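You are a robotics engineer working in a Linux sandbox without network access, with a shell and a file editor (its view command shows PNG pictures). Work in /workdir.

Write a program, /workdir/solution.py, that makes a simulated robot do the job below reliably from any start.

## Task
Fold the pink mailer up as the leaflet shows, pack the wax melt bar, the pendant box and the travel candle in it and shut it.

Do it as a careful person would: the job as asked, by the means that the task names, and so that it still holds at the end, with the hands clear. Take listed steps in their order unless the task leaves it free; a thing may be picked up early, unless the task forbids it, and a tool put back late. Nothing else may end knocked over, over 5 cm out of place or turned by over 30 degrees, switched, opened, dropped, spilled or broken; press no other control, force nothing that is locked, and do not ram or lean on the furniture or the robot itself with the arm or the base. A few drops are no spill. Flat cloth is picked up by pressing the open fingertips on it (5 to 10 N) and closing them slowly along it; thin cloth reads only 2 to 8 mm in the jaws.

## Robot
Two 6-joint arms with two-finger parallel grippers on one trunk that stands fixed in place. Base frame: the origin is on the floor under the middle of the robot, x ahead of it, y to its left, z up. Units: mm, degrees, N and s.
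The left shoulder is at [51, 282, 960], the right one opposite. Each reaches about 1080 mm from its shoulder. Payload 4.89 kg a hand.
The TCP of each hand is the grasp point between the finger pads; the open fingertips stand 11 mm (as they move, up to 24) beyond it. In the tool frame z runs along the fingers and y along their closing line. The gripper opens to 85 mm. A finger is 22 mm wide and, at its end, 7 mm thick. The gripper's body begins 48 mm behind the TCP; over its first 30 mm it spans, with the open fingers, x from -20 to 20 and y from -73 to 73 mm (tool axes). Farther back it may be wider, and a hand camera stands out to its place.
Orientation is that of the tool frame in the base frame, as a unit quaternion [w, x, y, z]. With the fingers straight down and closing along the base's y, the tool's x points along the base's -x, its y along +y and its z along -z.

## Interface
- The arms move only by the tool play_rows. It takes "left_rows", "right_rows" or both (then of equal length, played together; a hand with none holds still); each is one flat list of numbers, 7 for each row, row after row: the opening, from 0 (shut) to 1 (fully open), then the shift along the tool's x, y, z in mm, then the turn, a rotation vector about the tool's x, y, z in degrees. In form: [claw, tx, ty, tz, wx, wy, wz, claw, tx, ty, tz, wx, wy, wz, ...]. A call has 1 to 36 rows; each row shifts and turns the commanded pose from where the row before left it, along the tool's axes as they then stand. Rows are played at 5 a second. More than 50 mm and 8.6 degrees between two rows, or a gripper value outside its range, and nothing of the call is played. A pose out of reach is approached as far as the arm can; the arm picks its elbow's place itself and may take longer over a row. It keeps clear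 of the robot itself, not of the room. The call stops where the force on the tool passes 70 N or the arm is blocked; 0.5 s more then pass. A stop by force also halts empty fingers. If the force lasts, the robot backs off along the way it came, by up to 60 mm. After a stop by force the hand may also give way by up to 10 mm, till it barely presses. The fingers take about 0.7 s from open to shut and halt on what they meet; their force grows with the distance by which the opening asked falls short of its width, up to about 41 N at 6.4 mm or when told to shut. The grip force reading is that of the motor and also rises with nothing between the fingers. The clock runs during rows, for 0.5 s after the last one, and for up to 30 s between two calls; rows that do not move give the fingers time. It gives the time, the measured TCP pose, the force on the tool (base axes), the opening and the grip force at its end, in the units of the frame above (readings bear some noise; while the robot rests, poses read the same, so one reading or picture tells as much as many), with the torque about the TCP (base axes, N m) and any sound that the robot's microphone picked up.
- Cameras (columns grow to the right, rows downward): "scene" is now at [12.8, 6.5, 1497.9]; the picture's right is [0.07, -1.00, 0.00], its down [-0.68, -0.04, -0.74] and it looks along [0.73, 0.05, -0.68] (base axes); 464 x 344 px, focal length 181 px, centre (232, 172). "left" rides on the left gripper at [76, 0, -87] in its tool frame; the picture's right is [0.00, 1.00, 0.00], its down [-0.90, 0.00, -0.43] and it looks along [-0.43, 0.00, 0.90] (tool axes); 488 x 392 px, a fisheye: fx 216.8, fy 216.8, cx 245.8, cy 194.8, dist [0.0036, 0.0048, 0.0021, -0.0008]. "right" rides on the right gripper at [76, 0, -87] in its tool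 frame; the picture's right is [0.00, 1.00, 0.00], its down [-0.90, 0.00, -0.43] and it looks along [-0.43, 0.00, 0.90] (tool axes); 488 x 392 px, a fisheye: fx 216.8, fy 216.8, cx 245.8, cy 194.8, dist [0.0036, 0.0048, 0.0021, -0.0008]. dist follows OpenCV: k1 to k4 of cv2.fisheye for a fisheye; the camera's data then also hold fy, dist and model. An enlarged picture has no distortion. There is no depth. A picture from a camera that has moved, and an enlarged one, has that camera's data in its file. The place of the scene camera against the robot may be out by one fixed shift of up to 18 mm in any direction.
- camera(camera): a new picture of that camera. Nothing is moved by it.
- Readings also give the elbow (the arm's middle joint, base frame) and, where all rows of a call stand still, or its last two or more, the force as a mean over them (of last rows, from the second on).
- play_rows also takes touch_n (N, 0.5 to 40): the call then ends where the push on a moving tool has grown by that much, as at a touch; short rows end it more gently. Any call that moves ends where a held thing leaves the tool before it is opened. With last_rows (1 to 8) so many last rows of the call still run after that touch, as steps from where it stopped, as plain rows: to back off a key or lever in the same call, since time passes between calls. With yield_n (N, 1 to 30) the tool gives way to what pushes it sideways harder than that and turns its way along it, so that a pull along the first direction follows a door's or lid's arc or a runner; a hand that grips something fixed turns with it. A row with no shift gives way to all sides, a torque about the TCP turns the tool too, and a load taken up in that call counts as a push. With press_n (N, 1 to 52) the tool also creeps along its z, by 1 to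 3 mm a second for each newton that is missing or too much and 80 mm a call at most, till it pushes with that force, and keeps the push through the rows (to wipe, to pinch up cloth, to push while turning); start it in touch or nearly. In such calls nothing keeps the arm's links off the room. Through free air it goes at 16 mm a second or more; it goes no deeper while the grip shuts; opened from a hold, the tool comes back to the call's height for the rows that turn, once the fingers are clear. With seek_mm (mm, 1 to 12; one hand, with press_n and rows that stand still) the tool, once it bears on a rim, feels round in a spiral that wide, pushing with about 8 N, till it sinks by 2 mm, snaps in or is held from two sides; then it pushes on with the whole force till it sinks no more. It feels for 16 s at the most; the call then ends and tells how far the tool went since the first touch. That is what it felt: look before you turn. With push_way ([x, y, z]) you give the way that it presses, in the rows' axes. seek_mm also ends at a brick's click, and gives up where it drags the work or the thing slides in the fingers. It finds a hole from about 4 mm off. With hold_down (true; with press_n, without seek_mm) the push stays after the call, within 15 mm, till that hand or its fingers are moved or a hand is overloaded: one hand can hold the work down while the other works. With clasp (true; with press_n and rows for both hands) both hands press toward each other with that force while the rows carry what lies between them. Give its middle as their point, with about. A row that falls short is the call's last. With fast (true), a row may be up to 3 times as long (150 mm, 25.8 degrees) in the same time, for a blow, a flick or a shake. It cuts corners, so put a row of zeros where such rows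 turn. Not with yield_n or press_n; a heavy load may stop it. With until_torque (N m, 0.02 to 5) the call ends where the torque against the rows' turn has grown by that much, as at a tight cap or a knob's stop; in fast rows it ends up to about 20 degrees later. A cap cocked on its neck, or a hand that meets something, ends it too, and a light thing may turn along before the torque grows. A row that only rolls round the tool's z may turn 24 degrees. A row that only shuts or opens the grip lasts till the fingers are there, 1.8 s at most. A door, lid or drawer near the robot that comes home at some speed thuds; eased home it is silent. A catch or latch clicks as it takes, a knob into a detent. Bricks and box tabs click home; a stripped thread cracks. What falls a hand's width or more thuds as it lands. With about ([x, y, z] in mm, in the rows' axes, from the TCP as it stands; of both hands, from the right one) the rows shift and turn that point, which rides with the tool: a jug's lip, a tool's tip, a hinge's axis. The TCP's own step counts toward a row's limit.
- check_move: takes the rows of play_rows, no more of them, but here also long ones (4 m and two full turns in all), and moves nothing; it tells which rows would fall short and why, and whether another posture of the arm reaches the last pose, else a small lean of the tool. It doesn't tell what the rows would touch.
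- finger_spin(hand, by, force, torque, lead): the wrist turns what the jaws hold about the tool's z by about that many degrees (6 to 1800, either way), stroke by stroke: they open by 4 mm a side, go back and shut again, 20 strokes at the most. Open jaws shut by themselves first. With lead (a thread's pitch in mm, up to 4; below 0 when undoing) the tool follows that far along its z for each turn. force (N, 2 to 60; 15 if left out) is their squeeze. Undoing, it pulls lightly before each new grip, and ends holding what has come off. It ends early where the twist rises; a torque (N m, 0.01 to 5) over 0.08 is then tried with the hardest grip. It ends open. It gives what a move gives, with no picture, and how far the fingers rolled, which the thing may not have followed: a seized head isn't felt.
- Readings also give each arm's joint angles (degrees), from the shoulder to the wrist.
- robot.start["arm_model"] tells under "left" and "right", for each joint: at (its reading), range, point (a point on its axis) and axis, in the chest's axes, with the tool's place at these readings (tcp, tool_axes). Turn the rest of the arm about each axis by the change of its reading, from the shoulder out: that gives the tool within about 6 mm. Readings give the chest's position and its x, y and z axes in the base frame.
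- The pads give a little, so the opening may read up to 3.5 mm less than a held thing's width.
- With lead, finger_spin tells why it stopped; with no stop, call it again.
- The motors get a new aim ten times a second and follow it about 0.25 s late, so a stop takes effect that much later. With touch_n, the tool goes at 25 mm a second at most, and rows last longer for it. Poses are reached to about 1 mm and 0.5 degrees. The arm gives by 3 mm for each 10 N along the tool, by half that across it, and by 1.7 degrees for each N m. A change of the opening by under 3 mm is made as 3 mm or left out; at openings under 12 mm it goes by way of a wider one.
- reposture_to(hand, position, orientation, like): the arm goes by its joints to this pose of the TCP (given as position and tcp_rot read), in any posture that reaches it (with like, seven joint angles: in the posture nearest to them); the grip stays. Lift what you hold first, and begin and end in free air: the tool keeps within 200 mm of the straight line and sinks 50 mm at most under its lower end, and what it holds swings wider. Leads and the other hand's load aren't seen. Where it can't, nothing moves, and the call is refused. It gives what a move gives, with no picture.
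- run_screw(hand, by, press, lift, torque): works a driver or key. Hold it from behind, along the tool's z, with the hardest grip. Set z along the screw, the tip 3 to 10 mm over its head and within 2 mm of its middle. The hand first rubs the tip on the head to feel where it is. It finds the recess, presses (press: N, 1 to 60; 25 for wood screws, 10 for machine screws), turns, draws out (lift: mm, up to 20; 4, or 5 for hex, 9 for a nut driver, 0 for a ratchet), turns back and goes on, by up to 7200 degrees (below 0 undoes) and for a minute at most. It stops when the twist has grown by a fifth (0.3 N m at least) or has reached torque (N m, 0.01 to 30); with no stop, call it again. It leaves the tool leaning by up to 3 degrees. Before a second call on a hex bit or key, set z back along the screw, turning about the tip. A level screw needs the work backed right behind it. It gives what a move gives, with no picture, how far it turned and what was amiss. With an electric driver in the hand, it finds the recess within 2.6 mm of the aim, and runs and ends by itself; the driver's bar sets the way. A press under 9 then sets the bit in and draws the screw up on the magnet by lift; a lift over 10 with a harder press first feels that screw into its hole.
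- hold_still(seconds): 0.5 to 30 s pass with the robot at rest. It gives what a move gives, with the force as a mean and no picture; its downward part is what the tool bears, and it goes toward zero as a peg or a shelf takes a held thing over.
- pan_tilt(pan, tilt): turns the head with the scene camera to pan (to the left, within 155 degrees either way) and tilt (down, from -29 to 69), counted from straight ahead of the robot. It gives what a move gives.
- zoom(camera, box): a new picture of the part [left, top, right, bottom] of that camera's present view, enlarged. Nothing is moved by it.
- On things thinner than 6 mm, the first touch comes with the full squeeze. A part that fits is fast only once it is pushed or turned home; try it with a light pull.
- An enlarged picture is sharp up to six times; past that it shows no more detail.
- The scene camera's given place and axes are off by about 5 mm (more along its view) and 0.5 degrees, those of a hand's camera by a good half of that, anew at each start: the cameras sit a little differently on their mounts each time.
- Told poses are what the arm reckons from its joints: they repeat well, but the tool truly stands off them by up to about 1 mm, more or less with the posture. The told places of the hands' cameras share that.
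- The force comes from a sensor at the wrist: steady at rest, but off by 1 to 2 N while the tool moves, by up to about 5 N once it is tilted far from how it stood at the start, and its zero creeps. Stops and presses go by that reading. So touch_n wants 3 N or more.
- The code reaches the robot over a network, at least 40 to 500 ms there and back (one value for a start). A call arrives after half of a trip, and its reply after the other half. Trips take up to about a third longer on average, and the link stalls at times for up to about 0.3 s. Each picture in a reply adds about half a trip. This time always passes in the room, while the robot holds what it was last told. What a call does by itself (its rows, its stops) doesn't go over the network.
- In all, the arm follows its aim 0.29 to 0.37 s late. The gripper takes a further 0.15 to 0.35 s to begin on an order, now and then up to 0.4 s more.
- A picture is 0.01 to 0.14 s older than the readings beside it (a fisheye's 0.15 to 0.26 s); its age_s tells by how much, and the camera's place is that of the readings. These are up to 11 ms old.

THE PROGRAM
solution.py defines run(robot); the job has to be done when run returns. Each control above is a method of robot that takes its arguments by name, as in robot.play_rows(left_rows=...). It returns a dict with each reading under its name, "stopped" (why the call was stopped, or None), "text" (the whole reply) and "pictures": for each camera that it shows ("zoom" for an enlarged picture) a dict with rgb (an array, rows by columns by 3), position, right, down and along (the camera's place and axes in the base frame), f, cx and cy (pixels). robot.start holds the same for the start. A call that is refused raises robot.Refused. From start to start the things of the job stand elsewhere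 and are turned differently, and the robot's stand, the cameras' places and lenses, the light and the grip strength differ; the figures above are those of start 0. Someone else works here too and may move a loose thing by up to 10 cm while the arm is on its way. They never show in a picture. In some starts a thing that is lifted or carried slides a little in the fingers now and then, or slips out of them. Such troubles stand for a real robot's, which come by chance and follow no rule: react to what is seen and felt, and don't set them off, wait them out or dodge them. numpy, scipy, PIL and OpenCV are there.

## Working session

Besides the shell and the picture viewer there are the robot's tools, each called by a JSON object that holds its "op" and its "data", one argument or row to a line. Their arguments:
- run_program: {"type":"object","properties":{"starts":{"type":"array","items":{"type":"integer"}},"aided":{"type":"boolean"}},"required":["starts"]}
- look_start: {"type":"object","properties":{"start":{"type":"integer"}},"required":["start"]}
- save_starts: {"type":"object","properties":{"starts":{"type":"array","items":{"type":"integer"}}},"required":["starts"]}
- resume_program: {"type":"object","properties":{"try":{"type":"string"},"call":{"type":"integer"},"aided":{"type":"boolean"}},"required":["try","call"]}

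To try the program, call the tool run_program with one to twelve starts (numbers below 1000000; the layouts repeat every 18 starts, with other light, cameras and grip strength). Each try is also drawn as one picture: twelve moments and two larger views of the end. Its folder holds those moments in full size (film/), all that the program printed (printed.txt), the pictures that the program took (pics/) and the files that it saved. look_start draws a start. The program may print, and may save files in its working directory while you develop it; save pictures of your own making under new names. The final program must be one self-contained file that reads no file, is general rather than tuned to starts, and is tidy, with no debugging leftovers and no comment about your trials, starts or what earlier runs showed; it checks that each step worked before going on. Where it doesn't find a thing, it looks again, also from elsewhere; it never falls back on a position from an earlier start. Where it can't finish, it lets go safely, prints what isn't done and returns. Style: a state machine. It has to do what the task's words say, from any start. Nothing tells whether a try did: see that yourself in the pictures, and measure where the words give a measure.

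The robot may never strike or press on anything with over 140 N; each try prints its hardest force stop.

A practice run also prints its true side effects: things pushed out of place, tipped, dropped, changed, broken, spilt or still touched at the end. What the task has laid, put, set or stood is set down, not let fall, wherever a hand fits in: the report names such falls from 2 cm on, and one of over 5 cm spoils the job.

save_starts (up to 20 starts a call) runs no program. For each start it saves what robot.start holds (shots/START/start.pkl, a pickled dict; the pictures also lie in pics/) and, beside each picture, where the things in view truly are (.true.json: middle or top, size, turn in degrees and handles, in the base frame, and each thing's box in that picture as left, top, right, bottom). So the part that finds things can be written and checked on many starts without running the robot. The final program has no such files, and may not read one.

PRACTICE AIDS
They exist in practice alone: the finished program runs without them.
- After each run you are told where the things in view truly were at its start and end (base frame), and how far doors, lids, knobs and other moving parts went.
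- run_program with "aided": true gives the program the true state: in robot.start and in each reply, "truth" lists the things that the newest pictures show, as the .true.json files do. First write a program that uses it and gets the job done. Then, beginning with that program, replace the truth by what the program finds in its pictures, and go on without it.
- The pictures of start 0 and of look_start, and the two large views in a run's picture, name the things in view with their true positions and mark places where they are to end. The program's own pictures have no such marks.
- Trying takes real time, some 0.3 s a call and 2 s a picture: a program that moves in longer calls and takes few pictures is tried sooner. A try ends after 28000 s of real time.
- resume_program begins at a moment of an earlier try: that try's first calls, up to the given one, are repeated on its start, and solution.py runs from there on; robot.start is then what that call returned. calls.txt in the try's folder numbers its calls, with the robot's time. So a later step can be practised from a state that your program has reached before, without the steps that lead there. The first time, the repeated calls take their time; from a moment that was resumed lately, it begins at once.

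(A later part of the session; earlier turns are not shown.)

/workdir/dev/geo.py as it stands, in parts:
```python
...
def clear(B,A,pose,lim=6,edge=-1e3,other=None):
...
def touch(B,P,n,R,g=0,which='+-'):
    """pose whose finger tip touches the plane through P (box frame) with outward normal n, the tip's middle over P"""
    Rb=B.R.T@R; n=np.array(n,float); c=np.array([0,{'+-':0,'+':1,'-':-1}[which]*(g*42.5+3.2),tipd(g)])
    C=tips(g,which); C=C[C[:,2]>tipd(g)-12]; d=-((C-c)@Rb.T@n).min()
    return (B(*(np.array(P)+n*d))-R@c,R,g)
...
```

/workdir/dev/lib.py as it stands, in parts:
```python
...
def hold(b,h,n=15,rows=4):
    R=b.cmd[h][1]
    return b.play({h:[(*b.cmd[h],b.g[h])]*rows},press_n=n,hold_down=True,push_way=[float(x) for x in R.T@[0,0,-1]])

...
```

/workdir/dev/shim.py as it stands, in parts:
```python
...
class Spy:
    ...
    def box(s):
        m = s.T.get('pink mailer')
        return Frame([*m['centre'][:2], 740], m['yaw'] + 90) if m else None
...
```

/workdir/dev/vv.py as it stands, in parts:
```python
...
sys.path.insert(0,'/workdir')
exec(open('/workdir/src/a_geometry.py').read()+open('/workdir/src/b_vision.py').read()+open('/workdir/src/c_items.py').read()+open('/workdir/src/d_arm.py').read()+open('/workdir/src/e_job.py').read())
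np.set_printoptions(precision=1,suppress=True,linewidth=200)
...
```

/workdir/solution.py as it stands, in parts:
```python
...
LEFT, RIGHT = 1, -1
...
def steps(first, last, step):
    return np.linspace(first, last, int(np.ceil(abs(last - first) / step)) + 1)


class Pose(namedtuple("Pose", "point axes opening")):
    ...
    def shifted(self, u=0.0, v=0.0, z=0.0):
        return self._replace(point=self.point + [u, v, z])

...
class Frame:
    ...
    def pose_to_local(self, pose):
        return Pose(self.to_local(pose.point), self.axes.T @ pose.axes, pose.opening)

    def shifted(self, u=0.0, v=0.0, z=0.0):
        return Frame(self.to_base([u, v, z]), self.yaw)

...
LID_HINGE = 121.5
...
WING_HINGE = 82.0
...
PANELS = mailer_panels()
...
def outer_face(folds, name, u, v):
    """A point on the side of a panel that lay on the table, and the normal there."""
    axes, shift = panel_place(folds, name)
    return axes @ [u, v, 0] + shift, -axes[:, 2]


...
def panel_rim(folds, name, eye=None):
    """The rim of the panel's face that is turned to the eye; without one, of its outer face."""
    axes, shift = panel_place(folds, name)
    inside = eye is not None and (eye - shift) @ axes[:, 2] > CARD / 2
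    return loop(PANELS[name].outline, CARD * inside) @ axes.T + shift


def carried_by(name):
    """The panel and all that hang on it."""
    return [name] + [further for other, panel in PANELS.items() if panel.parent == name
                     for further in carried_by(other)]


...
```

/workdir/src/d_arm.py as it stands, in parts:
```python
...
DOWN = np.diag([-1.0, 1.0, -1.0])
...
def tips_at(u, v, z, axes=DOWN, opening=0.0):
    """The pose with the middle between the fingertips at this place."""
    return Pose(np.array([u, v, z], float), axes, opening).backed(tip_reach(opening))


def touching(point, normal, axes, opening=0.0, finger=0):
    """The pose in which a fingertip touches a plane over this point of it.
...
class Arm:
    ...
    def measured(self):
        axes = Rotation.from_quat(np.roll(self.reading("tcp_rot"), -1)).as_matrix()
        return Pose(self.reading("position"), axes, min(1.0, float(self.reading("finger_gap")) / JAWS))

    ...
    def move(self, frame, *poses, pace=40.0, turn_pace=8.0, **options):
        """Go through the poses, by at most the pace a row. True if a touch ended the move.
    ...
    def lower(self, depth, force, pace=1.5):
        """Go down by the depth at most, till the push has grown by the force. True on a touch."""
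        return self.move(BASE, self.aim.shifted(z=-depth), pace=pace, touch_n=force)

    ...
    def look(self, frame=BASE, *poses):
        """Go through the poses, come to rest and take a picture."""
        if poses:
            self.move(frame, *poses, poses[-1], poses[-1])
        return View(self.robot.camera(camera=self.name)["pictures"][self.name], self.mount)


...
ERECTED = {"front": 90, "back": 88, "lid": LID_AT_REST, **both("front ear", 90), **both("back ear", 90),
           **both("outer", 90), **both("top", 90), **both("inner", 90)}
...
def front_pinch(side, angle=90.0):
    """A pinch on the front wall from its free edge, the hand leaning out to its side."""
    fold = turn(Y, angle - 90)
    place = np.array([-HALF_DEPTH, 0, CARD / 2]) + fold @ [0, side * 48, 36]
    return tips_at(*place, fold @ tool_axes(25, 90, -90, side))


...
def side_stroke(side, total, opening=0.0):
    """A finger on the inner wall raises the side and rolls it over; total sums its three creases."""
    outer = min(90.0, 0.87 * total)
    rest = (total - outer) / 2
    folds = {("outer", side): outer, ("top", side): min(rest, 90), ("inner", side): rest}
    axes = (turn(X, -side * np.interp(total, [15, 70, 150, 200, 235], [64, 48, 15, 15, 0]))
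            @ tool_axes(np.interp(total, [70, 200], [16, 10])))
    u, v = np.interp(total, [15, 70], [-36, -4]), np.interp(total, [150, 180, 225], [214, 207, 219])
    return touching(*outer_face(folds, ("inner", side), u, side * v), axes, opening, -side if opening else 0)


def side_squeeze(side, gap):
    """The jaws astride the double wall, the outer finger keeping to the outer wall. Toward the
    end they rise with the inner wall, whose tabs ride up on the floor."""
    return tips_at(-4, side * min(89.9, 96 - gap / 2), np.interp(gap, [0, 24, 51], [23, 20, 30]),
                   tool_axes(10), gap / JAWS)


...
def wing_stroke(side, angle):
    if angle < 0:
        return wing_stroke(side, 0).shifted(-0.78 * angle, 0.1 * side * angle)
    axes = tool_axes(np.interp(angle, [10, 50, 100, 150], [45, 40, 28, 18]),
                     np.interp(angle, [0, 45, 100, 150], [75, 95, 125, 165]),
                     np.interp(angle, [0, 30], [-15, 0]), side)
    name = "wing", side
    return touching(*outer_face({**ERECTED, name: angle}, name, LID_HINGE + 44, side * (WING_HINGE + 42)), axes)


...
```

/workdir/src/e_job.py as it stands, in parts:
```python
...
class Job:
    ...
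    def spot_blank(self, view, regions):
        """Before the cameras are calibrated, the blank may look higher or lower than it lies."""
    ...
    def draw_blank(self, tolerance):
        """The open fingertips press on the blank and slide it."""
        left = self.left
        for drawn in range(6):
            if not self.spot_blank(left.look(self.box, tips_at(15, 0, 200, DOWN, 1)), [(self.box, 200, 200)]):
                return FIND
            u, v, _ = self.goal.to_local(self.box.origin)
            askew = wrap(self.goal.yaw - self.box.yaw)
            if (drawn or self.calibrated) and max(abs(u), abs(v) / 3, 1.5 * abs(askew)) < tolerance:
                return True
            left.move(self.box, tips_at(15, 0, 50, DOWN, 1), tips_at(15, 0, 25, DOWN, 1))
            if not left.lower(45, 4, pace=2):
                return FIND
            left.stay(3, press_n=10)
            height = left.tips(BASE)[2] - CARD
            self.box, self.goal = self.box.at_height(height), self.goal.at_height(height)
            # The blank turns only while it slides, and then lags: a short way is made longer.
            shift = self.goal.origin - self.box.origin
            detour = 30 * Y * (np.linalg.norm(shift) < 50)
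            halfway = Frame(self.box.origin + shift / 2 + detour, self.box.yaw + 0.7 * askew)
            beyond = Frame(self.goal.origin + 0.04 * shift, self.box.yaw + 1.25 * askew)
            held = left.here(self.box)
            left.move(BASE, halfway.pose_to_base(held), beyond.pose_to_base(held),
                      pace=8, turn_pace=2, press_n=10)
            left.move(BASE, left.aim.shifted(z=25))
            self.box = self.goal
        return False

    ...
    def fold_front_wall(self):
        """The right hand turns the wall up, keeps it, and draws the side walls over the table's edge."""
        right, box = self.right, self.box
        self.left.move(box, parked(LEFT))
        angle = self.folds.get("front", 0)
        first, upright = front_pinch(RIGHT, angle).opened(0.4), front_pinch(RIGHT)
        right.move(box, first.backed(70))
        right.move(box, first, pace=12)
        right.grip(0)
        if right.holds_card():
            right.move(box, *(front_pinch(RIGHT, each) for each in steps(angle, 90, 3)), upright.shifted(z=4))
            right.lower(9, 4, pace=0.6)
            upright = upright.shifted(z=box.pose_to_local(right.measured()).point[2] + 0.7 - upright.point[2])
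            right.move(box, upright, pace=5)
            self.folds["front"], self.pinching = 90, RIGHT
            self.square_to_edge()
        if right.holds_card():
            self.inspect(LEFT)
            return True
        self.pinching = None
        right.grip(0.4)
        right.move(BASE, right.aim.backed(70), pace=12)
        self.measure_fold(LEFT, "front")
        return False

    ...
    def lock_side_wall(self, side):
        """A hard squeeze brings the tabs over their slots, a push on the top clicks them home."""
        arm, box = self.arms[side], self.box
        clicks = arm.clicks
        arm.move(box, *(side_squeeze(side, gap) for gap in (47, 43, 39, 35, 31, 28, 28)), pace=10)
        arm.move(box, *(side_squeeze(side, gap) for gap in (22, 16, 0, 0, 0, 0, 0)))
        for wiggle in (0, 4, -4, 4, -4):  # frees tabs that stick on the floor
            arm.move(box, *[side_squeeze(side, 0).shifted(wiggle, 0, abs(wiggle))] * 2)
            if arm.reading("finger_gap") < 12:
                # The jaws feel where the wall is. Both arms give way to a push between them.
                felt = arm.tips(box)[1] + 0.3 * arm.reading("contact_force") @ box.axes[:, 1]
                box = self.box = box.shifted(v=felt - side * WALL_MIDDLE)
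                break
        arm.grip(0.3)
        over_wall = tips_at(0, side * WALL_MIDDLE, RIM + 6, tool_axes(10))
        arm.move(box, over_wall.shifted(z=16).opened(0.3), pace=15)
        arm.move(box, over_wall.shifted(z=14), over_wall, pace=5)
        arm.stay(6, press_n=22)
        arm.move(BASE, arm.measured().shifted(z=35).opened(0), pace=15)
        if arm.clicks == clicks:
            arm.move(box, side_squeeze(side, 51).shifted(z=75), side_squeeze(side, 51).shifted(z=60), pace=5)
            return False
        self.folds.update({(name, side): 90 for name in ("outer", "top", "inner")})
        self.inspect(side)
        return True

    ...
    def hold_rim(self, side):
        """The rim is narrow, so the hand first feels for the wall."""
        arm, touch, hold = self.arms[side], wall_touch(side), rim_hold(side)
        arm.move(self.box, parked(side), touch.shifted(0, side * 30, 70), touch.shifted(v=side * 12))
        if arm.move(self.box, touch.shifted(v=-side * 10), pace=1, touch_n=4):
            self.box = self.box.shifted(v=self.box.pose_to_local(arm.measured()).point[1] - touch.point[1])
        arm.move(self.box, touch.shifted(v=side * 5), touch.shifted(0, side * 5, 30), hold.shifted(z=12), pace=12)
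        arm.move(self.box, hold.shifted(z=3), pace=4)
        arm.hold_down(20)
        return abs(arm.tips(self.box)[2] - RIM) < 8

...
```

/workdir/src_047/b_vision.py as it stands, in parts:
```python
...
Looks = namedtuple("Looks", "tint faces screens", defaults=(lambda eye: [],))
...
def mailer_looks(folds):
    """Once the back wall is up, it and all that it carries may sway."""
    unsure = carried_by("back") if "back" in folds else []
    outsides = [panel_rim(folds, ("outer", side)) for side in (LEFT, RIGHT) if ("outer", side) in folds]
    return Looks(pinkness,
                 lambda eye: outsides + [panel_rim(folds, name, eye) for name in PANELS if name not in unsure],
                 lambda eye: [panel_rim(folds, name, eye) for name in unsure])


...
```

```bash
cd /workdir; python3 - <<'EOF'
def rep(p,a,b):
    s=open(p).read(); assert s.count(a)==1,(p,a); open(p,'w').write(s.replace(a,b))
rep('src/b_vision.py','''    unsure = carried_by("back") if "back" in folds else []
    outsides = [panel_rim(folds, ("outer", side)) for side in (LEFT, RIGHT) if ("outer", side) in folds]
    return Looks(pinkness,
                 lambda eye: outsides + [panel_rim(folds, name, eye) for name in PANELS if name not in unsure],
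''','''    unsure = carried_by("back") if "back" in folds else []
    steady = [name for name in PANELS if name not in unsure]
    outsides = [panel_rim(folds, ("outer", side)) for side in (LEFT, RIGHT) if ("outer", side) in folds]
    return Looks(pinkness,
                 lambda eye: outsides + [panel_rim(folds, name, eye) for name in steady],
''')
rep('src/d_arm.py','''    return touching(*outer_face(folds, ("inner", side), u, side * v), axes, opening, -side if opening else 0)
''','''    finger = -side if opening else 0
    return touching(*outer_face(folds, ("inner", side), u, side * v), axes, opening, finger)
''')
rep('src/d_arm.py','''    name = "wing", side
    return touching(*outer_face({**ERECTED, name: angle}, name, LID_HINGE + 44, side * (WING_HINGE + 42)), axes)
''','''    name, u, v = ("wing", side), LID_HINGE + 44, side * (WING_HINGE + 42)
    return touching(*outer_face({**ERECTED, name: angle}, name, u, v), axes)
''')
rep('src/e_job.py','''            if not self.spot_blank(left.look(self.box, tips_at(15, 0, 200, DOWN, 1)), [(self.box, 200, 200)]):
''','''            view = left.look(self.box, tips_at(15, 0, 200, DOWN, 1))
            if not self.spot_blank(view, [(self.box, 200, 200)]):
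''')
rep('src/e_job.py','''            right.move(box, *(front_pinch(RIGHT, each) for each in steps(angle, 90, 3)), upright.shifted(z=4))
            right.lower(9, 4, pace=0.6)
            upright = upright.shifted(z=box.pose_to_local(right.measured()).point[2] + 0.7 - upright.point[2])
            right.move(box, upright, pace=5)
''','''            swing = [front_pinch(RIGHT, each) for each in steps(angle, 90, 3)]
            right.move(box, *swing, upright.shifted(z=4))
            right.lower(9, 4, pace=0.6)
            landed = box.pose_to_local(right.measured()).point[2]
            right.move(box, upright.shifted(z=landed + 0.7 - upright.point[2]), pace=5)
''')
rep('src/e_job.py','''            arm.move(box, side_squeeze(side, 51).shifted(z=75), side_squeeze(side, 51).shifted(z=60), pace=5)
''','''            astride = side_squeeze(side, 51)
            arm.move(box, astride.shifted(z=75), astride.shifted(z=60), pace=5)
''')
rep('src/e_job.py','''        arm.move(self.box, touch.shifted(v=side * 5), touch.shifted(0, side * 5, 30), hold.shifted(z=12), pace=12)
''','''        clear = touch.shifted(v=side * 5)
        arm.move(self.box, clear, clear.shifted(z=30), hold.shifted(z=12), pace=12)
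''')
EOF
dev/build.sh; tail -5 solution.py
```

```text
1384 solution.py
    if index < len(STATES):
        job.let_go()
        print("Not done: " + "; ".join(names[index:]) + ".")
    else:
        print("The mailer is folded, packed and shut.")
```

{"op": "run_program", "data": {
  "starts": [1008,1027,1046,1065,1084,1103,1122,1141,1160]
}}

```text
start 1008: the program ran to its end; ended at 804 s after 311 calls; force stops 0; side effects: none; picture: runs/050_start1008/film.png
truly, at the start (base frame, mm): pink mailer middle [772.0, 156.0, 741.0], turned -88.0 degrees; wax melt bar middle [1012.0, -197.0, 752.0], turned -73.0 degrees; pink mailer inside top [776.0, 156.0, 743.0], turned -88.0 degrees; pendant box middle [929.0, -217.0, 752.0], turned -80.0 degrees; travel candle middle [847.0, -237.0, 752.0], turned -70.0 degrees; pink mailer left front ear middle [681.0, 266.0, 741.0], turned to -0.0 degrees (shut 90.0, open 0.0); pink mailer front wall middle [685.0, 152.0, 741.0], turned to 0.0 degrees (shut 90.0, open 0.0); order tray middle [929.0, -217.0, 745.0], turned -76.0 degrees; pink mailer left outer wall middle [767.0, 284.0, 741.0], turned to -0.0 degrees (shut 90.0, open 0.0); pink mailer right inner wall middle [781.0, -45.0, 741.0], turned to 0.0 degrees (shut 90.0, open 0.0); pink mailer left wall top middle [765.0, 321.0, 741.0], turned to 0.0 degrees (shut 90.0, open 0.0); pink mailer left inner wall middle [764.0, 358.0, 741.0], turned to 0.0 degrees (shut 90.0, open 0.0); pink mailer right front ear middle [691.0, 39.0, 741.0], turned to -0.0 degrees (shut 90.0, open 0.0); pink mailer right wall top middle [779.0, -9.0, 741.0], turned to 0.0 degrees (shut 90.0, open 0.0); yellow rainbow t-shirt middle [994.0, -449.0, 773.0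], its own corners (two of the hem, then the upper outer ends) [[928.0, -452.0, 741.0], [984.0, -454.0, 741.0], [1022.0, -548.0, 741.0], [936.0, -371.0, 746.0]], the middle of its top edge [1077.0, -455.0, 742.0], 20% lying open; pink mailer right outer wall middle [778.0, 29.0, 741.0], turned to -0.0 degrees (shut 90.0, open 0.0)
truly, at the end (base frame, mm): pink mailer right wall top middle [697.0, 78.0, 810.0], turned to 90.1 degrees (shut 90.0, open 0.0); pink mailer right outer wall middle [697.0, 75.0, 776.0], turned to 89.6 degrees (shut 90.0, open 0.0); pink mailer right lid wing middle [699.0, 88.0, 782.0], turned to 92.6 degrees (shut 90.0, open 0.0); pink mailer left wall top middle [696.0, 259.0, 810.0], turned to 88.9 degrees (shut 90.0, open 0.0); pink mailer left outer wall middle [696.0, 262.0, 776.0], turned to 89.6 degrees (shut 90.0, open 0.0); pink mailer left inner wall middle [696.0, 255.0, 776.0], turned to 90.5 degrees (shut 90.0, open 0.0); pink mailer lid middle [697.0, 169.0, 807.0], turned to 91.4 degrees (shut 90.0, open 0.0); pink mailer front wall middle [642.0, 168.0, 775.0], turned to 89.3 degrees (shut 90.0, open 0.0); order tray middle [929.0, -217.0, 745.0], turned -76.0 degrees
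truly, parts that move: pink mailer left front ear turns from 90 (shut) to 0 (open) degrees: -0 at the start, -0 to 152 on the way, 89.5 at the end; pink mailer front wall turns from 90 (shut) to 0 (open) degrees: 0 at the start, -3 to 90 on the way, 89.3 at the end; pink mailer left outer wall turns from 90 (shut) to 0 (open) degrees: -0 at the start, -0 to 90.4 on the way, 89.6 at the end; pink mailer right inner wall turns from 90 (shut) to 0 (open) degrees: 0 at the start, 0 to 109 on the way, 89.3 at the end; pink mailer left wall top turns from 90 (shut) to 0 (open) degrees: 0 at the start, 0 to 99.3 on the way, 88.9 at the end; pink mailer left inner wall turns from 90 (shut) to 0 (open) degrees: 0 at the start, 0 to 106.9 on the way, 90.5 at the end; pink mailer right front ear turns from 90 (shut) to 0 (open) degrees: -0 at the start, -0 to 156.3 on the way, 89.5 at the end; pink mailer right wall top turns from 90 (shut) to 0 (open) degrees: 0 at the start, 0 to 99.2 on the way, 90.1 at the end
The mailer is folded, packed and shut.

start 1027: the program ran to its end; ended at 854 s after 296 calls; force stops 0; side effects: none; picture: runs/050_start1027/film.png
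truly, at the start (base frame, mm): pink mailer middle [778.0, 92.0, 741.0], turned -69.0 degrees; wax melt bar middle [710.0, -276.0, 752.0], turned 110.0 degrees; pink mailer inside top [782.0, 94.0, 743.0], turned -69.0 degrees; pendant box middle [791.0, -251.0, 752.0], turned 103.0 degrees; travel candle middle [872.0, -225.0, 752.0], turned 113.0 degrees; pink mailer left outer wall middle [731.0, 211.0, 741.0], turned to -0.0 degrees (shut 90.0, open 0.0); pink mailer left front ear middle [656.0, 167.0, 741.0], turned to -0.0 degrees (shut 90.0, open 0.0); pink mailer left wall top middle [718.0, 246.0, 741.0], turned to 0.0 degrees (shut 90.0, open 0.0); pink mailer left inner wall middle [704.0, 280.0, 741.0], turned to 0.0 degrees (shut 90.0, open 0.0); pink mailer left back ear middle [817.0, 230.0, 741.0], turned to 0.0 degrees (shut 90.0, open 0.0); pink mailer front wall middle [696.0, 60.0, 741.0], turned to 0.0 degrees (shut 90.0, open 0.0); order tray middle [791.0, -251.0, 745.0], turned 107.0 degrees; pink mailer back wall middle [860.0, 124.0, 741.0], turned to -0.0 degrees (shut 90.0, open 0.0); pink mailer left lid wing middle [901.0, 256.0, 741.0], turned to 0.0 degrees (shut 90.0, open 0.0); pink mailer right front ear middle [739.0, -45.0, 741.0], turned to -0.0 degrees (shut 90.0, open 0.0); pink mailer lid middle [940.0, 156.0, 741.0], turned to -0.0 degrees (shut 90.0, open 0.0)
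truly, at the end (base frame, mm): pink mailer right wall top middle [699.0, 78.0, 810.0], turned to 88.3 degrees (shut 90.0, open 0.0); pink mailer right outer wall middle [698.0, 75.0, 776.0], turned to 89.6 degrees (shut 90.0, open 0.0); pink mailer right lid wing middle [700.0, 88.0, 782.0], turned to 92.5 degrees (shut 90.0, open 0.0); pink mailer left wall top middle [700.0, 259.0, 810.0], turned to 87.6 degrees (shut 90.0, open 0.0); pink mailer left outer wall middle [700.0, 262.0, 776.0], turned to 89.6 degrees (shut 90.0, open 0.0); pink mailer left inner wall middle [700.0, 255.0, 776.0], turned to 91.8 degrees (shut 90.0, open 0.0); pink mailer lid middle [700.0, 169.0, 807.0], turned to 91.4 degrees (shut 90.0, open 0.0); pink mailer front wall middle [645.0, 169.0, 775.0], turned to 89.3 degrees (shut 90.0, open 0.0); order tray middle [791.0, -251.0, 745.0], turned 107.0 degrees
truly, parts that move: pink mailer left outer wall turns from 90 (shut) to 0 (open) degrees: -0 at the start, -0.3 to 90.4 on the way, 89.6 at the end; pink mailer left front ear turns from 90 (shut) to 0 (open) degrees: -0 at the start, -0 to 153.3 on the way, 89.5 at the end; pink mailer left wall top turns from 90 (shut) to 0 (open) degrees: 0 at the start, 0 to 99.4 on the way, 87.6 at the end; pink mailer left inner wall turns from 90 (shut) to 0 (open) degrees: 0 at the start, 0 to 109.3 on the way, 91.8 at the end; pink mailer left back ear turns from 90 (shut) to 0 (open) degrees: 0 at the start, -70 to 159.1 on the way, 89.5 at the end; pink mailer front wall turns from 90 (shut) to 0 (open) degrees: 0 at the start, -3 to 89.9 on the way, 89.3 at the end; pink mailer back wall turns from 90 (shut) to 0 (open) degrees: -0 at the start, -0.4 to 158.6 on the way, 91 at the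 end; pink mailer left lid wing turns from 90 (shut) to 0 (open) degrees: 0 at the start, 0 to 156.4 on the way, 92.5 at the end
The mailer is folded, packed and shut.

start 1046: the program ran to its end; ended at 866 s after 295 calls; force stops 0; side effects: none; picture: runs/050_start1046/film.png
truly, at the start (base frame, mm): pink mailer middle [756.0, 175.0, 741.0], turned -93.0 degrees; wax melt bar middle [774.0, -315.0, 752.0], turned -165.0 degrees; pink mailer inside top [760.0, 175.0, 743.0], turned -93.0 degrees; pendant box middle [757.0, -232.0, 752.0], turned -172.0 degrees; travel candle middle [739.0, -149.0, 752.0], turned -162.0 degrees; order tray middle [757.0, -232.0, 745.0], turned -168.0 degrees; pink mailer front wall middle [669.0, 180.0, 741.0], turned to 0.0 degrees (shut 90.0, open 0.0); pink mailer right front ear middle [663.0, 66.0, 741.0], turned to -0.0 degrees (shut 90.0, open 0.0); pink mailer left front ear middle [676.0, 293.0, 741.0], turned to -0.0 degrees (shut 90.0, open 0.0); pink mailer right outer wall middle [749.0, 48.0, 741.0], turned to -0.0 degrees (shut 90.0, open 0.0); yellow rainbow t-shirt middle [994.0, -399.0, 773.0], its own corners (two of the hem, then the upper outer ends) [[928.0, -402.0, 741.0], [984.0, -404.0, 741.0], [1022.0, -498.0, 741.0], [936.0, -321.0, 746.0]], the middle of its top edge [1077.0, -405.0, 742.0], 20% lying open; pink mailer right wall top middle [747.0, 10.0, 741.0], turned to 0.0 degrees (shut 90.0, open 0.0); pink mailer left outer wall middle [763.0, 302.0, 741.0], turned to -0.0 degrees (shut 90.0, open 0.0); pink mailer right inner wall middle [745.0, -26.0, 741.0], turned to 0.0 degrees (shut 90.0, open 0.0); pink mailer left wall top middle [766.0, 339.0, 741.0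], turned to 0.0 degrees (shut 90.0, open 0.0); pink mailer back wall middle [844.0, 170.0, 741.0], turned to -0.0 degrees (shut 90.0, open 0.0)
truly, at the end (base frame, mm): pink mailer middle [696.0, 168.0, 741.0], turned -90.0 degrees; pink mailer right wall top middle [695.0, 78.0, 810.0], turned to 88.7 degrees (shut 90.0, open 0.0); pink mailer right outer wall middle [695.0, 75.0, 776.0], turned to 89.6 degrees (shut 90.0, open 0.0); pink mailer right lid wing middle [697.0, 87.0, 782.0], turned to 92.8 degrees (shut 90.0, open 0.0); pink mailer left wall top middle [697.0, 258.0, 810.0], turned to 87.6 degrees (shut 90.0, open 0.0); pink mailer left outer wall middle [697.0, 262.0, 776.0], turned to 89.6 degrees (shut 90.0, open 0.0); pink mailer left inner wall middle [697.0, 255.0, 776.0], turned to 91.8 degrees (shut 90.0, open 0.0); pink mailer lid middle [696.0, 168.0, 807.0], turned to 91.4 degrees (shut 90.0, open 0.0); pink mailer front wall middle [642.0, 168.0, 775.0], turned to 89.3 degrees (shut 90.0, open 0.0); order tray middle [757.0, -232.0, 745.0], turned -168.0 degrees
truly, parts that move: pink mailer front wall turns from 90 (shut) to 0 (open) degrees: 0 at the start, -2.9 to 89.9 on the way, 89.3 at the end; pink mailer right front ear turns from 90 (shut) to 0 (open) degrees: -0 at the start, -0 to 156.3 on the way, 89.5 at the end; pink mailer left front ear turns from 90 (shut) to 0 (open) degrees: -0 at the start, -0 to 152.6 on the way, 89.5 at the end; pink mailer right outer wall turns from 90 (shut) to 0 (open) degrees: -0 at the start, -0 to 90.5 on the way, 89.6 at the end; pink mailer right wall top turns from 90 (shut) to 0 (open) degrees: 0 at the start, 0 to 98.8 on the way, 88.7 at the end; pink mailer left outer wall turns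 from 90 (shut) to 0 (open) degrees: -0 at the start, -0 to 90.4 on the way, 89.6 at the end; pink mailer right inner wall turns from 90 (shut) to 0 (open) degrees: 0 at the start, 0 to 110.1 on the way, 90.7 at the end; pink mailer left wall top turns from 90 (shut) to 0 (open) degrees: 0 at the start, 0 to 99.3 on the way, 87.6 at the end
The mailer is folded, packed and shut.

start 1065: the program ran to its end; ended at 796 s after 296 calls; force stops 0; side effects: none; picture: runs/050_start1065/film.png
truly, at the start (base frame, mm): pink mailer middle [744.0, 253.0, 741.0], turned -103.0 degrees; wax melt bar middle [892.0, -91.0, 752.0], turned -81.0 degrees; pink mailer inside top [748.0, 252.0, 743.0], turned -103.0 degrees; pendant box middle [807.0, -100.0, 752.0], turned -88.0 degrees; travel candle middle [723.0, -108.0, 752.0], turned -78.0 degrees; pink mailer front wall middle [658.0, 272.0, 741.0], turned to 0.0 degrees (shut 90.0, open 0.0); pink mailer right front ear middle [634.0, 161.0, 741.0], turned to -0.0 degrees (shut 90.0, open 0.0); pink mailer left front ear middle [684.0, 383.0, 741.0], turned to -0.0 degrees (shut 90.0, open 0.0); pink mailer right outer wall middle [716.0, 129.0, 741.0], turned to -0.0 degrees (shut 90.0, open 0.0); pink mailer right wall top middle [708.0, 92.0, 741.0], turned to 0.0 degrees (shut 90.0, open 0.0); pink mailer left outer wall middle [772.0, 377.0, 741.0], turned to -0.0 degrees (shut 90.0, open 0.0); pink mailer right inner wall middle [700.0, 56.0, 741.0], turned to 0.0 degrees (shut 90.0, open 0.0); pink mailer left wall top middle [780.0, 414.0, 741.0], turned to 0.0 degrees (shut 90.0, open 0.0); pink mailer back wall middle [830.0, 234.0, 741.0], turned to -0.0 degrees (shut 90.0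, open 0.0); pink mailer right back ear middle [804.0, 123.0, 741.0], turned to 0.0 degrees (shut 90.0, open 0.0); pink mailer left inner wall middle [788.0, 450.0, 741.0], turned to 0.0 degrees (shut 90.0, open 0.0)
truly, at the end (base frame, mm): pink mailer middle [698.0, 170.0, 741.0], turned -90.0 degrees; pink mailer right wall top middle [697.0, 80.0, 810.0], turned to 88.8 degrees (shut 90.0, open 0.0); pink mailer right outer wall middle [697.0, 77.0, 776.0], turned to 89.6 degrees (shut 90.0, open 0.0); pink mailer right lid wing middle [699.0, 90.0, 782.0], turned to 92.7 degrees (shut 90.0, open 0.0); pink mailer left wall top middle [698.0, 261.0, 810.0], turned to 88.3 degrees (shut 90.0, open 0.0); pink mailer left outer wall middle [698.0, 264.0, 776.0], turned to 89.6 degrees (shut 90.0, open 0.0); pink mailer left inner wall middle [698.0, 257.0, 776.0], turned to 91.0 degrees (shut 90.0, open 0.0); order tray middle [808.0, -100.0, 745.0], turned -84.0 degrees; pink mailer lid middle [698.0, 170.0, 807.0], turned to 91.4 degrees (shut 90.0, open 0.0); pink mailer front wall middle [643.0, 170.0, 775.0], turned to 89.3 degrees (shut 90.0, open 0.0)
truly, parts that move: pink mailer front wall turns from 90 (shut) to 0 (open) degrees: 0 at the start, -3 to 90 on the way, 89.3 at the end; pink mailer right front ear turns from 90 (shut) to 0 (open) degrees: -0 at the start, -0 to 155.2 on the way, 89.5 at the end; pink mailer left front ear turns from 90 (shut) to 0 (open) degrees: -0 at the start, -0 to 153.5 on the way, 89.5 at the end; pink mailer right outer wall turns from 90 (shut) to 0 (open) degrees: -0 at the start, -0 to 90.4 on the way, 89.6 at the end; pink mailer right wall top turns from 90 (shut) to 0 (open) degrees: 0 at the start, 0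 to 98 on the way, 88.8 at the end; pink mailer left outer wall turns from 90 (shut) to 0 (open) degrees: -0 at the start, -0 to 90.4 on the way, 89.6 at the end; pink mailer right inner wall turns from 90 (shut) to 0 (open) degrees: 0 at the start, 0 to 109.6 on the way, 90.6 at the end; pink mailer left wall top turns from 90 (shut) to 0 (open) degrees: 0 at the start, 0 to 99.5 on the way, 88.3 at the end
The mailer is folded, packed and shut.

start 1084: the program ran to its end; ended at 823 s after 306 calls; force stops 0; side effects: none; picture: runs/050_start1084/film.png
truly, at the start (base frame, mm): pink mailer middle [757.0, 226.0, 741.0], turned -106.0 degrees; wax melt bar middle [864.0, -168.0, 752.0], turned -90.0 degrees; pink mailer inside top [761.0, 225.0, 743.0], turned -106.0 degrees; pendant box middle [779.0, -165.0, 752.0], turned -97.0 degrees; travel candle middle [694.0, -161.0, 752.0], turned -87.0 degrees; pink mailer left front ear middle [706.0, 359.0, 741.0], turned to -0.0 degrees (shut 90.0, open 0.0); pink mailer left outer wall middle [793.0, 348.0, 741.0], turned to -0.0 degrees (shut 90.0, open 0.0); pink mailer front wall middle [673.0, 250.0, 741.0], turned to 0.0 degrees (shut 90.0, open 0.0); pink mailer left wall top middle [803.0, 384.0, 741.0], turned to 0.0 degrees (shut 90.0, open 0.0); pink mailer left inner wall middle [814.0, 419.0, 741.0], turned to 0.0 degrees (shut 90.0, open 0.0); pink mailer left back ear middle [872.0, 311.0, 741.0], turned to 0.0 degrees (shut 90.0, open 0.0); pink mailer back wall middle [842.0, 201.0, 741.0], turned to -0.0 degrees (shut 90.0, open 0.0); pink mailer right front ear middle [642.0, 141.0, 741.0], turned to -0.0 degrees (shut 90.0, open 0.0); pink mailer right outer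 wall middle [721.0, 103.0, 741.0], turned to -0.0 degrees (shut 90.0, open 0.0); pink mailer left lid wing middle [954.0, 280.0, 741.0], turned to 0.0 degrees (shut 90.0, open 0.0); pink mailer right back ear middle [808.0, 92.0, 741.0], turned to 0.0 degrees (shut 90.0, open 0.0)
truly, at the end (base frame, mm): pink mailer middle [697.0, 170.0, 741.0], turned -90.0 degrees; pink mailer right wall top middle [697.0, 79.0, 810.0], turned to 89.3 degrees (shut 90.0, open 0.0); pink mailer right outer wall middle [697.0, 76.0, 776.0], turned to 89.6 degrees (shut 90.0, open 0.0); pink mailer right lid wing middle [699.0, 88.0, 782.0], turned to 91.2 degrees (shut 90.0, open 0.0); pink mailer left wall top middle [696.0, 260.0, 810.0], turned to 87.4 degrees (shut 90.0, open 0.0); pink mailer left outer wall middle [696.0, 263.0, 776.0], turned to 89.6 degrees (shut 90.0, open 0.0); pink mailer left inner wall middle [696.0, 256.0, 776.0], turned to 92.0 degrees (shut 90.0, open 0.0); pink mailer lid middle [697.0, 170.0, 807.0], turned to 91.4 degrees (shut 90.0, open 0.0); order tray middle [779.0, -165.0, 745.0], turned -93.0 degrees; pink mailer front wall middle [642.0, 169.0, 775.0], turned to 89.3 degrees (shut 90.0, open 0.0)
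truly, parts that move: pink mailer left front ear turns from 90 (shut) to 0 (open) degrees: -0 at the start, -0 to 152.8 on the way, 89.5 at the end; pink mailer left outer wall turns from 90 (shut) to 0 (open) degrees: -0 at the start, -0.6 to 90.4 on the way, 89.6 at the end; pink mailer front wall turns from 90 (shut) to 0 (open) degrees: 0 at the start, -3.1 to 89.8 on the way, 89.3 at the end; pink mailer left wall top turns from 90 (shut) to 0 (open) degrees: 0 at the start, 0 to 99.4 on the way, 87.4 at the end; pink mailer left inner wall turns from 90 (shut) to 0 (open) degrees: 0 at the start, 0 to 109.8 on the way, 92 at the end; pink mailer left back ear turns from 90 (shut) to 0 (open) degrees: 0 at the start, -70.2 to 157.4 on the way, 89.5 at the end; pink mailer back wall turns from 90 (shut) to 0 (open) degrees: -0 at the start, -0.4 to 158.7 on the way, 91 at the end; pink mailer right front ear turns from 90 (shut) to 0 (open) degrees: -0 at the start, -0 to 158.4 on the way, 90 at the end
The mailer is folded, packed and shut.

start 1103: the program ran to its end; ended at 807 s after 313 calls; force stops 0; side effects: none; picture: runs/050_start1103/film.png
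truly, at the start (base frame, mm): pink mailer middle [728.0, 232.0, 741.0], turned -113.0 degrees; wax melt bar middle [922.0, -84.0, 752.0], turned -66.0 degrees; pink mailer inside top [732.0, 230.0, 743.0], turned -113.0 degrees; pendant box middle [843.0, -114.0, 752.0], turned -73.0 degrees; travel candle middle [763.0, -145.0, 752.0], turned -63.0 degrees; order tray middle [843.0, -114.0, 745.0], turned -69.0 degrees; pink mailer front wall middle [648.0, 267.0, 741.0], turned to 0.0 degrees (shut 90.0, open 0.0); pink mailer right front ear middle [604.0, 162.0, 741.0], turned to -0.0 degrees (shut 90.0, open 0.0); pink mailer right inner wall middle [648.0, 47.0, 741.0], turned to 0.0 degrees (shut 90.0, open 0.0); pink mailer right wall top middle [663.0, 80.0, 741.0], turned to 0.0 degrees (shut 90.0, open 0.0); pink mailer left front ear middle [694.0, 371.0, 741.0], turned to -0.0 degrees (shut 90.0, open 0.0); pink mailer right outer wall middle [678.0, 115.0, 741.0], turned to -0.0 degrees (shut 90.0, open 0.0); pink mailer right back ear middle [762.0, 93.0, 741.0], turned to 0.0 degrees (shut 90.0, open 0.0); pink mailer right lid wing middle [845.0, 64.0, 741.0], turned to 0.0 degrees (shut 90.0, open 0.0); pink mailer left outer wall middle [779.0, 349.0, 741.0], turned to -0.0 degrees (shut 90.0, open 0.0); pink mailer back wall middle [809.0, 197.0, 741.0], turned to -0.0 degrees (shut 90.0, open 0.0)
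truly, at the end (base frame, mm): pink mailer middle [697.0, 170.0, 741.0], turned -91.0 degrees; pink mailer right wall top middle [696.0, 80.0, 810.0], turned to 87.2 degrees (shut 90.0, open 0.0); pink mailer right outer wall middle [696.0, 76.0, 776.0], turned to 89.6 degrees (shut 90.0, open 0.0); pink mailer right lid wing middle [698.0, 89.0, 782.0], turned to 92.6 degrees (shut 90.0, open 0.0); pink mailer left wall top middle [697.0, 260.0, 810.0], turned to 88.8 degrees (shut 90.0, open 0.0); pink mailer left outer wall middle [698.0, 263.0, 776.0], turned to 89.6 degrees (shut 90.0, open 0.0); pink mailer left inner wall middle [697.0, 256.0, 776.0], turned to 90.6 degrees (shut 90.0, open 0.0); pink mailer lid middle [697.0, 170.0, 807.0], turned to 91.4 degrees (shut 90.0, open 0.0); order tray middle [843.0, -114.0, 745.0], turned -69.0 degrees; pink mailer front wall middle [642.0, 170.0, 775.0], turned to 89.3 degrees (shut 90.0, open 0.0)
truly, parts that move: pink mailer front wall turns from 90 (shut) to 0 (open) degrees: 0 at the start, -3 to 90.1 on the way, 89.3 at the end; pink mailer right front ear turns from 90 (shut) to 0 (open) degrees: -0 at the start, -0 to 153.2 on the way, 89.8 at the end; pink mailer right inner wall turns from 90 (shut) to 0 (open) degrees: 0 at the start, 0 to 109.4 on the way, 92.2 at the end; pink mailer right wall top turns from 90 (shut) to 0 (open) degrees: 0 at the start, 0 to 99.4 on the way, 87.2 at the end; pink mailer left front ear turns from 90 (shut) to 0 (open) degrees: -0 at the start, -0 to 156.6 on the way, 89.5 at the end; pink mailer right outer wall turns from 90 (shut) to 0 (open) degrees: -0 at the start, -0 to 90.4 on the way, 89.6 at the end; pink mailer right back ear turns from 90 (shut) to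 0 (open) degrees: 0 at the start, -71.6 to 155.9 on the way, 90 at the end; pink mailer right lid wing turns from 90 (shut) to 0 (open) degrees: 0 at the start, 0 to 156.1 on the way, 92.6 at the end
The mailer is folded, packed and shut.

start 1122: the program ran to its end; ended at 855 s after 316 calls; force stops 0; side effects: none; picture: runs/050_start1122/film.png
truly, at the start (base frame, mm): pink mailer middle [789.0, 186.0, 741.0], turned -128.0 degrees; wax melt bar middle [856.0, -139.0, 752.0], turned -88.0 degrees; pink mailer inside top [792.0, 184.0, 743.0], turned -128.0 degrees; pendant box middle [771.0, -138.0, 752.0], turned -95.0 degrees; travel candle middle [686.0, -137.0, 752.0], turned -85.0 degrees; pink mailer front wall middle [720.0, 241.0, 741.0], turned to 0.0 degrees (shut 90.0, open 0.0); pink mailer right front ear middle [651.0, 151.0, 741.0], turned to -0.0 degrees (shut 90.0, open 0.0); pink mailer left front ear middle [792.0, 329.0, 741.0], turned to -0.0 degrees (shut 90.0, open 0.0); order tray middle [771.0, -138.0, 745.0], turned -91.0 degrees; pink mailer right outer wall middle [710.0, 86.0, 741.0], turned to -0.0 degrees (shut 90.0, open 0.0); pink mailer left outer wall middle [868.0, 286.0, 741.0], turned to -0.0 degrees (shut 90.0, open 0.0); pink mailer right wall top middle [687.0, 57.0, 741.0], turned to 0.0 degrees (shut 90.0, open 0.0); pink mailer left wall top middle [891.0, 315.0, 741.0], turned to 0.0 degrees (shut 90.0, open 0.0); pink mailer right inner wall middle [664.0, 28.0, 741.0], turned to 0.0 degrees (shut 90.0, open 0.0); pink mailer left inner wall middle [914.0, 344.0, 741.0], turned to 0.0 degrees (shut 90.0, open 0.0); pink mailer back wall middle [858.0, 131.0, 741.0], turned to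 -0.0 degrees (shut 90.0, open 0.0)
truly, at the end (base frame, mm): pink mailer middle [698.0, 171.0, 741.0], turned -89.0 degrees; pink mailer right wall top middle [699.0, 81.0, 810.0], turned to 86.7 degrees (shut 90.0, open 0.0); pink mailer right outer wall middle [699.0, 78.0, 776.0], turned to 89.6 degrees (shut 90.0, open 0.0); pink mailer right lid wing middle [701.0, 90.0, 782.0], turned to 91.7 degrees (shut 90.0, open 0.0); pink mailer left wall top middle [697.0, 261.0, 810.0], turned to 88.9 degrees (shut 90.0, open 0.0); pink mailer left outer wall middle [697.0, 265.0, 776.0], turned to 89.6 degrees (shut 90.0, open 0.0); order tray middle [771.0, -138.0, 745.0], turned -91.0 degrees; pink mailer left inner wall middle [697.0, 257.0, 776.0], turned to 90.5 degrees (shut 90.0, open 0.0); pink mailer lid middle [698.0, 171.0, 807.0], turned to 91.4 degrees (shut 90.0, open 0.0); pink mailer front wall middle [643.0, 170.0, 775.0], turned to 89.3 degrees (shut 90.0, open 0.0)
truly, parts that move: pink mailer front wall turns from 90 (shut) to 0 (open) degrees: 0 at the start, -3.3 to 89.8 on the way, 89.3 at the end; pink mailer right front ear turns from 90 (shut) to 0 (open) degrees: -0 at the start, -0 to 156.1 on the way, 89.5 at the end; pink mailer left front ear turns from 90 (shut) to 0 (open) degrees: -0 at the start, -0 to 154 on the way, 89.5 at the end; pink mailer right outer wall turns from 90 (shut) to 0 (open) degrees: -0 at the start, -0.1 to 90.4 on the way, 89.6 at the end; pink mailer left outer wall turns from 90 (shut) to 0 (open) degrees: -0 at the start, -0 to 90.4 on the way, 89.6 at the end; pink mailer right wall top turns from 90 (shut) to 0 (open) degrees: 0 at the start, 0 to 98 on the way, 86.7 at the end; pink mailer left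 wall top turns from 90 (shut) to 0 (open) degrees: 0 at the start, 0 to 99.5 on the way, 88.9 at the end; pink mailer right inner wall turns from 90 (shut) to 0 (open) degrees: 0 at the start, 0 to 109.4 on the way, 92.6 at the end
Did not manage to take the travel candle (try 1).
The mailer is folded, packed and shut.

start 1141: the program ran to its end; ended at 832 s after 309 calls; force stops 0; side effects: none; picture: runs/050_start1141/film.png
truly, at the start (base frame, mm): pink mailer middle [735.0, 146.0, 741.0], turned -58.0 degrees; wax melt bar middle [860.0, -179.0, 752.0], turned -87.0 degrees; pink mailer inside top [739.0, 149.0, 743.0], turned -58.0 degrees; pendant box middle [775.0, -178.0, 752.0], turned -94.0 degrees; travel candle middle [690.0, -177.0, 752.0], turned -84.0 degrees; pink mailer left outer wall middle [667.0, 254.0, 741.0], turned to -0.0 degrees (shut 90.0, open 0.0); pink mailer left wall top middle [647.0, 286.0, 741.0], turned to 0.0 degrees (shut 90.0, open 0.0); pink mailer left back ear middle [748.0, 289.0, 741.0], turned to 0.0 degrees (shut 90.0, open 0.0); pink mailer left inner wall middle [628.0, 317.0, 741.0], turned to 0.0 degrees (shut 90.0, open 0.0); pink mailer left front ear middle [601.0, 196.0, 741.0], turned to -0.0 degrees (shut 90.0, open 0.0); pink mailer back wall middle [810.0, 194.0, 741.0], turned to -0.0 degrees (shut 90.0, open 0.0); pink mailer front wall middle [661.0, 100.0, 741.0], turned to 0.0 degrees (shut 90.0, open 0.0); pink mailer left lid wing middle [825.0, 330.0, 741.0], turned to 0.0 degrees (shut 90.0, open 0.0); pink mailer lid middle [883.0, 240.0, 741.0], turned to -0.0 degrees (shut 90.0, open 0.0); pink mailer right back ear middle [870.0, 97.0, 741.0], turned to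 0.0 degrees (shut 90.0, open 0.0); pink mailer right outer wall middle [804.0, 39.0, 741.0], turned to -0.0 degrees (shut 90.0, open 0.0)
truly, at the end (base frame, mm): pink mailer right wall top middle [695.0, 80.0, 810.0], turned to 85.9 degrees (shut 90.0, open 0.0); pink mailer right outer wall middle [695.0, 76.0, 776.0], turned to 89.6 degrees (shut 90.0, open 0.0); pink mailer right lid wing middle [697.0, 89.0, 782.0], turned to 91.5 degrees (shut 90.0, open 0.0); pink mailer left wall top middle [698.0, 260.0, 810.0], turned to 87.3 degrees (shut 90.0, open 0.0); pink mailer left outer wall middle [698.0, 264.0, 776.0], turned to 89.6 degrees (shut 90.0, open 0.0); pink mailer left inner wall middle [698.0, 256.0, 776.0], turned to 92.1 degrees (shut 90.0, open 0.0); pink mailer lid middle [697.0, 170.0, 807.0], turned to 91.4 degrees (shut 90.0, open 0.0); order tray middle [775.0, -178.0, 745.0], turned -90.0 degrees; pink mailer tuck flap middle [645.0, 171.0, 775.0], turned to 88.2 degrees (shut 90.0, open 0.0); pink mailer front wall middle [642.0, 171.0, 775.0], turned to 89.3 degrees (shut 90.0, open 0.0)
truly, parts that move: pink mailer left outer wall turns from 90 (shut) to 0 (open) degrees: -0 at the start, -0.1 to 90.4 on the way, 89.6 at the end; pink mailer left wall top turns from 90 (shut) to 0 (open) degrees: 0 at the start, 0 to 99.4 on the way, 87.3 at the end; pink mailer left back ear turns from 90 (shut) to 0 (open) degrees: 0 at the start, -72.8 to 158.1 on the way, 89.5 at the end; pink mailer left inner wall turns from 90 (shut) to 0 (open) degrees: 0 at the start, 0 to 111 on the way, 92.1 at the end; pink mailer left front ear turns from 90 (shut) to 0 (open) degrees: -0 at the start, -0 to 154.2 on the way, 89.5 at the end; pink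 mailer back wall turns from 90 (shut) to 0 (open) degrees: -0 at the start, -0.4 to 159.5 on the way, 91 at the end; pink mailer front wall turns from 90 (shut) to 0 (open) degrees: 0 at the start, -3 to 89.9 on the way, 89.3 at the end; pink mailer left lid wing turns from 90 (shut) to 0 (open) degrees: 0 at the start, 0 to 156.2 on the way, 92.4 at the end
The mailer is folded, packed and shut.

start 1160: the program ran to its end; ended at 814 s after 310 calls; force stops 0; side effects: none; picture: runs/050_start1160/film.png
truly, at the start (base frame, mm): pink mailer middle [742.0, 244.0, 741.0], turned -78.0 degrees; wax melt bar middle [920.0, 6.0, 752.0], turned 10.0 degrees; pink mailer inside top [746.0, 245.0, 743.0], turned -78.0 degrees; pendant box middle [930.0, -78.0, 752.0], turned 3.0 degrees; travel candle middle [940.0, -163.0, 752.0], turned 13.0 degrees; pink mailer left front ear middle [634.0, 338.0, 741.0], turned to -0.0 degrees (shut 90.0, open 0.0); pink mailer left wall top middle [708.0, 406.0, 741.0], turned to 0.0 degrees (shut 90.0, open 0.0); pink mailer left outer wall middle [716.0, 369.0, 741.0], turned to -0.0 degrees (shut 90.0, open 0.0); pink mailer left inner wall middle [700.0, 442.0, 741.0], turned to 0.0 degrees (shut 90.0, open 0.0); pink mailer front wall middle [656.0, 226.0, 741.0], turned to 0.0 degrees (shut 90.0, open 0.0); pink mailer left back ear middle [803.0, 374.0, 741.0], turned to 0.0 degrees (shut 90.0, open 0.0); pink mailer back wall middle [828.0, 263.0, 741.0], turned to -0.0 degrees (shut 90.0, open 0.0); pink mailer right front ear middle [681.0, 115.0, 741.0], turned to -0.0 degrees (shut 90.0, open 0.0); pink mailer left lid wing middle [890.0, 385.0, 741.0], turned to 0.0 degrees (shut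 90.0, open 0.0); pink mailer right outer wall middle [768.0, 120.0, 741.0], turned to -0.0 degrees (shut 90.0, open 0.0); pink mailer lid middle [913.0, 280.0, 741.0], turned to -0.0 degrees (shut 90.0, open 0.0)
truly, at the end (base frame, mm): pink mailer middle [698.0, 169.0, 741.0], turned -90.0 degrees; pink mailer right wall top middle [698.0, 79.0, 810.0], turned to 86.5 degrees (shut 90.0, open 0.0); pink mailer right outer wall middle [698.0, 76.0, 776.0], turned to 89.6 degrees (shut 90.0, open 0.0); pink mailer right lid wing middle [700.0, 89.0, 782.0], turned to 93.0 degrees (shut 90.0, open 0.0); pink mailer left wall top middle [698.0, 260.0, 810.0], turned to 87.9 degrees (shut 90.0, open 0.0); pink mailer left outer wall middle [698.0, 263.0, 776.0], turned to 89.6 degrees (shut 90.0, open 0.0); pink mailer left inner wall middle [698.0, 256.0, 776.0], turned to 91.5 degrees (shut 90.0, open 0.0); pink mailer lid middle [698.0, 169.0, 807.0], turned to 91.4 degrees (shut 90.0, open 0.0); pink mailer front wall middle [643.0, 169.0, 775.0], turned to 89.3 degrees (shut 90.0, open 0.0); order tray middle [930.0, -79.0, 745.0], turned 7.0 degrees
truly, parts that move: pink mailer left front ear turns from 90 (shut) to 0 (open) degrees: -0 at the start, -0 to 153.5 on the way, 89.5 at the end; pink mailer left wall top turns from 90 (shut) to 0 (open) degrees: 0 at the start, 0 to 99.5 on the way, 87.9 at the end; pink mailer left outer wall turns from 90 (shut) to 0 (open) degrees: -0 at the start, -1.4 to 90.4 on the way, 89.6 at the end; pink mailer left inner wall turns from 90 (shut) to 0 (open) degrees: 0 at the start, 0 to 109.7 on the way, 91.5 at the end; pink mailer front wall turns from 90 (shut) to 0 (open) degrees: 0 at the start, -3.1 to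 89.9 on the way, 89.3 at the end; pink mailer left back ear turns from 90 (shut) to 0 (open) degrees: 0 at the start, -70 to 159.3 on the way, 89.5 at the end; pink mailer back wall turns from 90 (shut) to 0 (open) degrees: -0 at the start, -0.4 to 158.6 on the way, 91 at the end; pink mailer right front ear turns from 90 (shut) to 0 (open) degrees: -0 at the start, -0 to 154.8 on the way, 89.7 at the end
The mailer is folded, packed and shut.
```

```bash
cd /workdir; cp solution.py solution_050.py; cp -r src src_050; ls runs/050_start1008 runs/050_start1008/film; ls runs/050_start1008/pics | tail -12; python3 -c "
from PIL import Image; print(Image.open('runs/050_start1008/film.png').size)"
```

```text
runs/050_start1008:
calls.txt
film
film.png
pics
printed.txt
solution.py

runs/050_start1008/film:
00_0s.png
01_24s.png
02_67s.png
03_106s.png
04_133s.png
05_202s.png
06_254s.png
07_358s.png
08_443s.png
09_551s.png
10_757s.png
11_804s.png
295_right.json
295_right.png
303_right.json
303_right.png
313_right.json
313_right.png
332_left.json
332_left.png
351_left.json
351_left.png
359_left.json
359_left.png
(1280, 1000)
```

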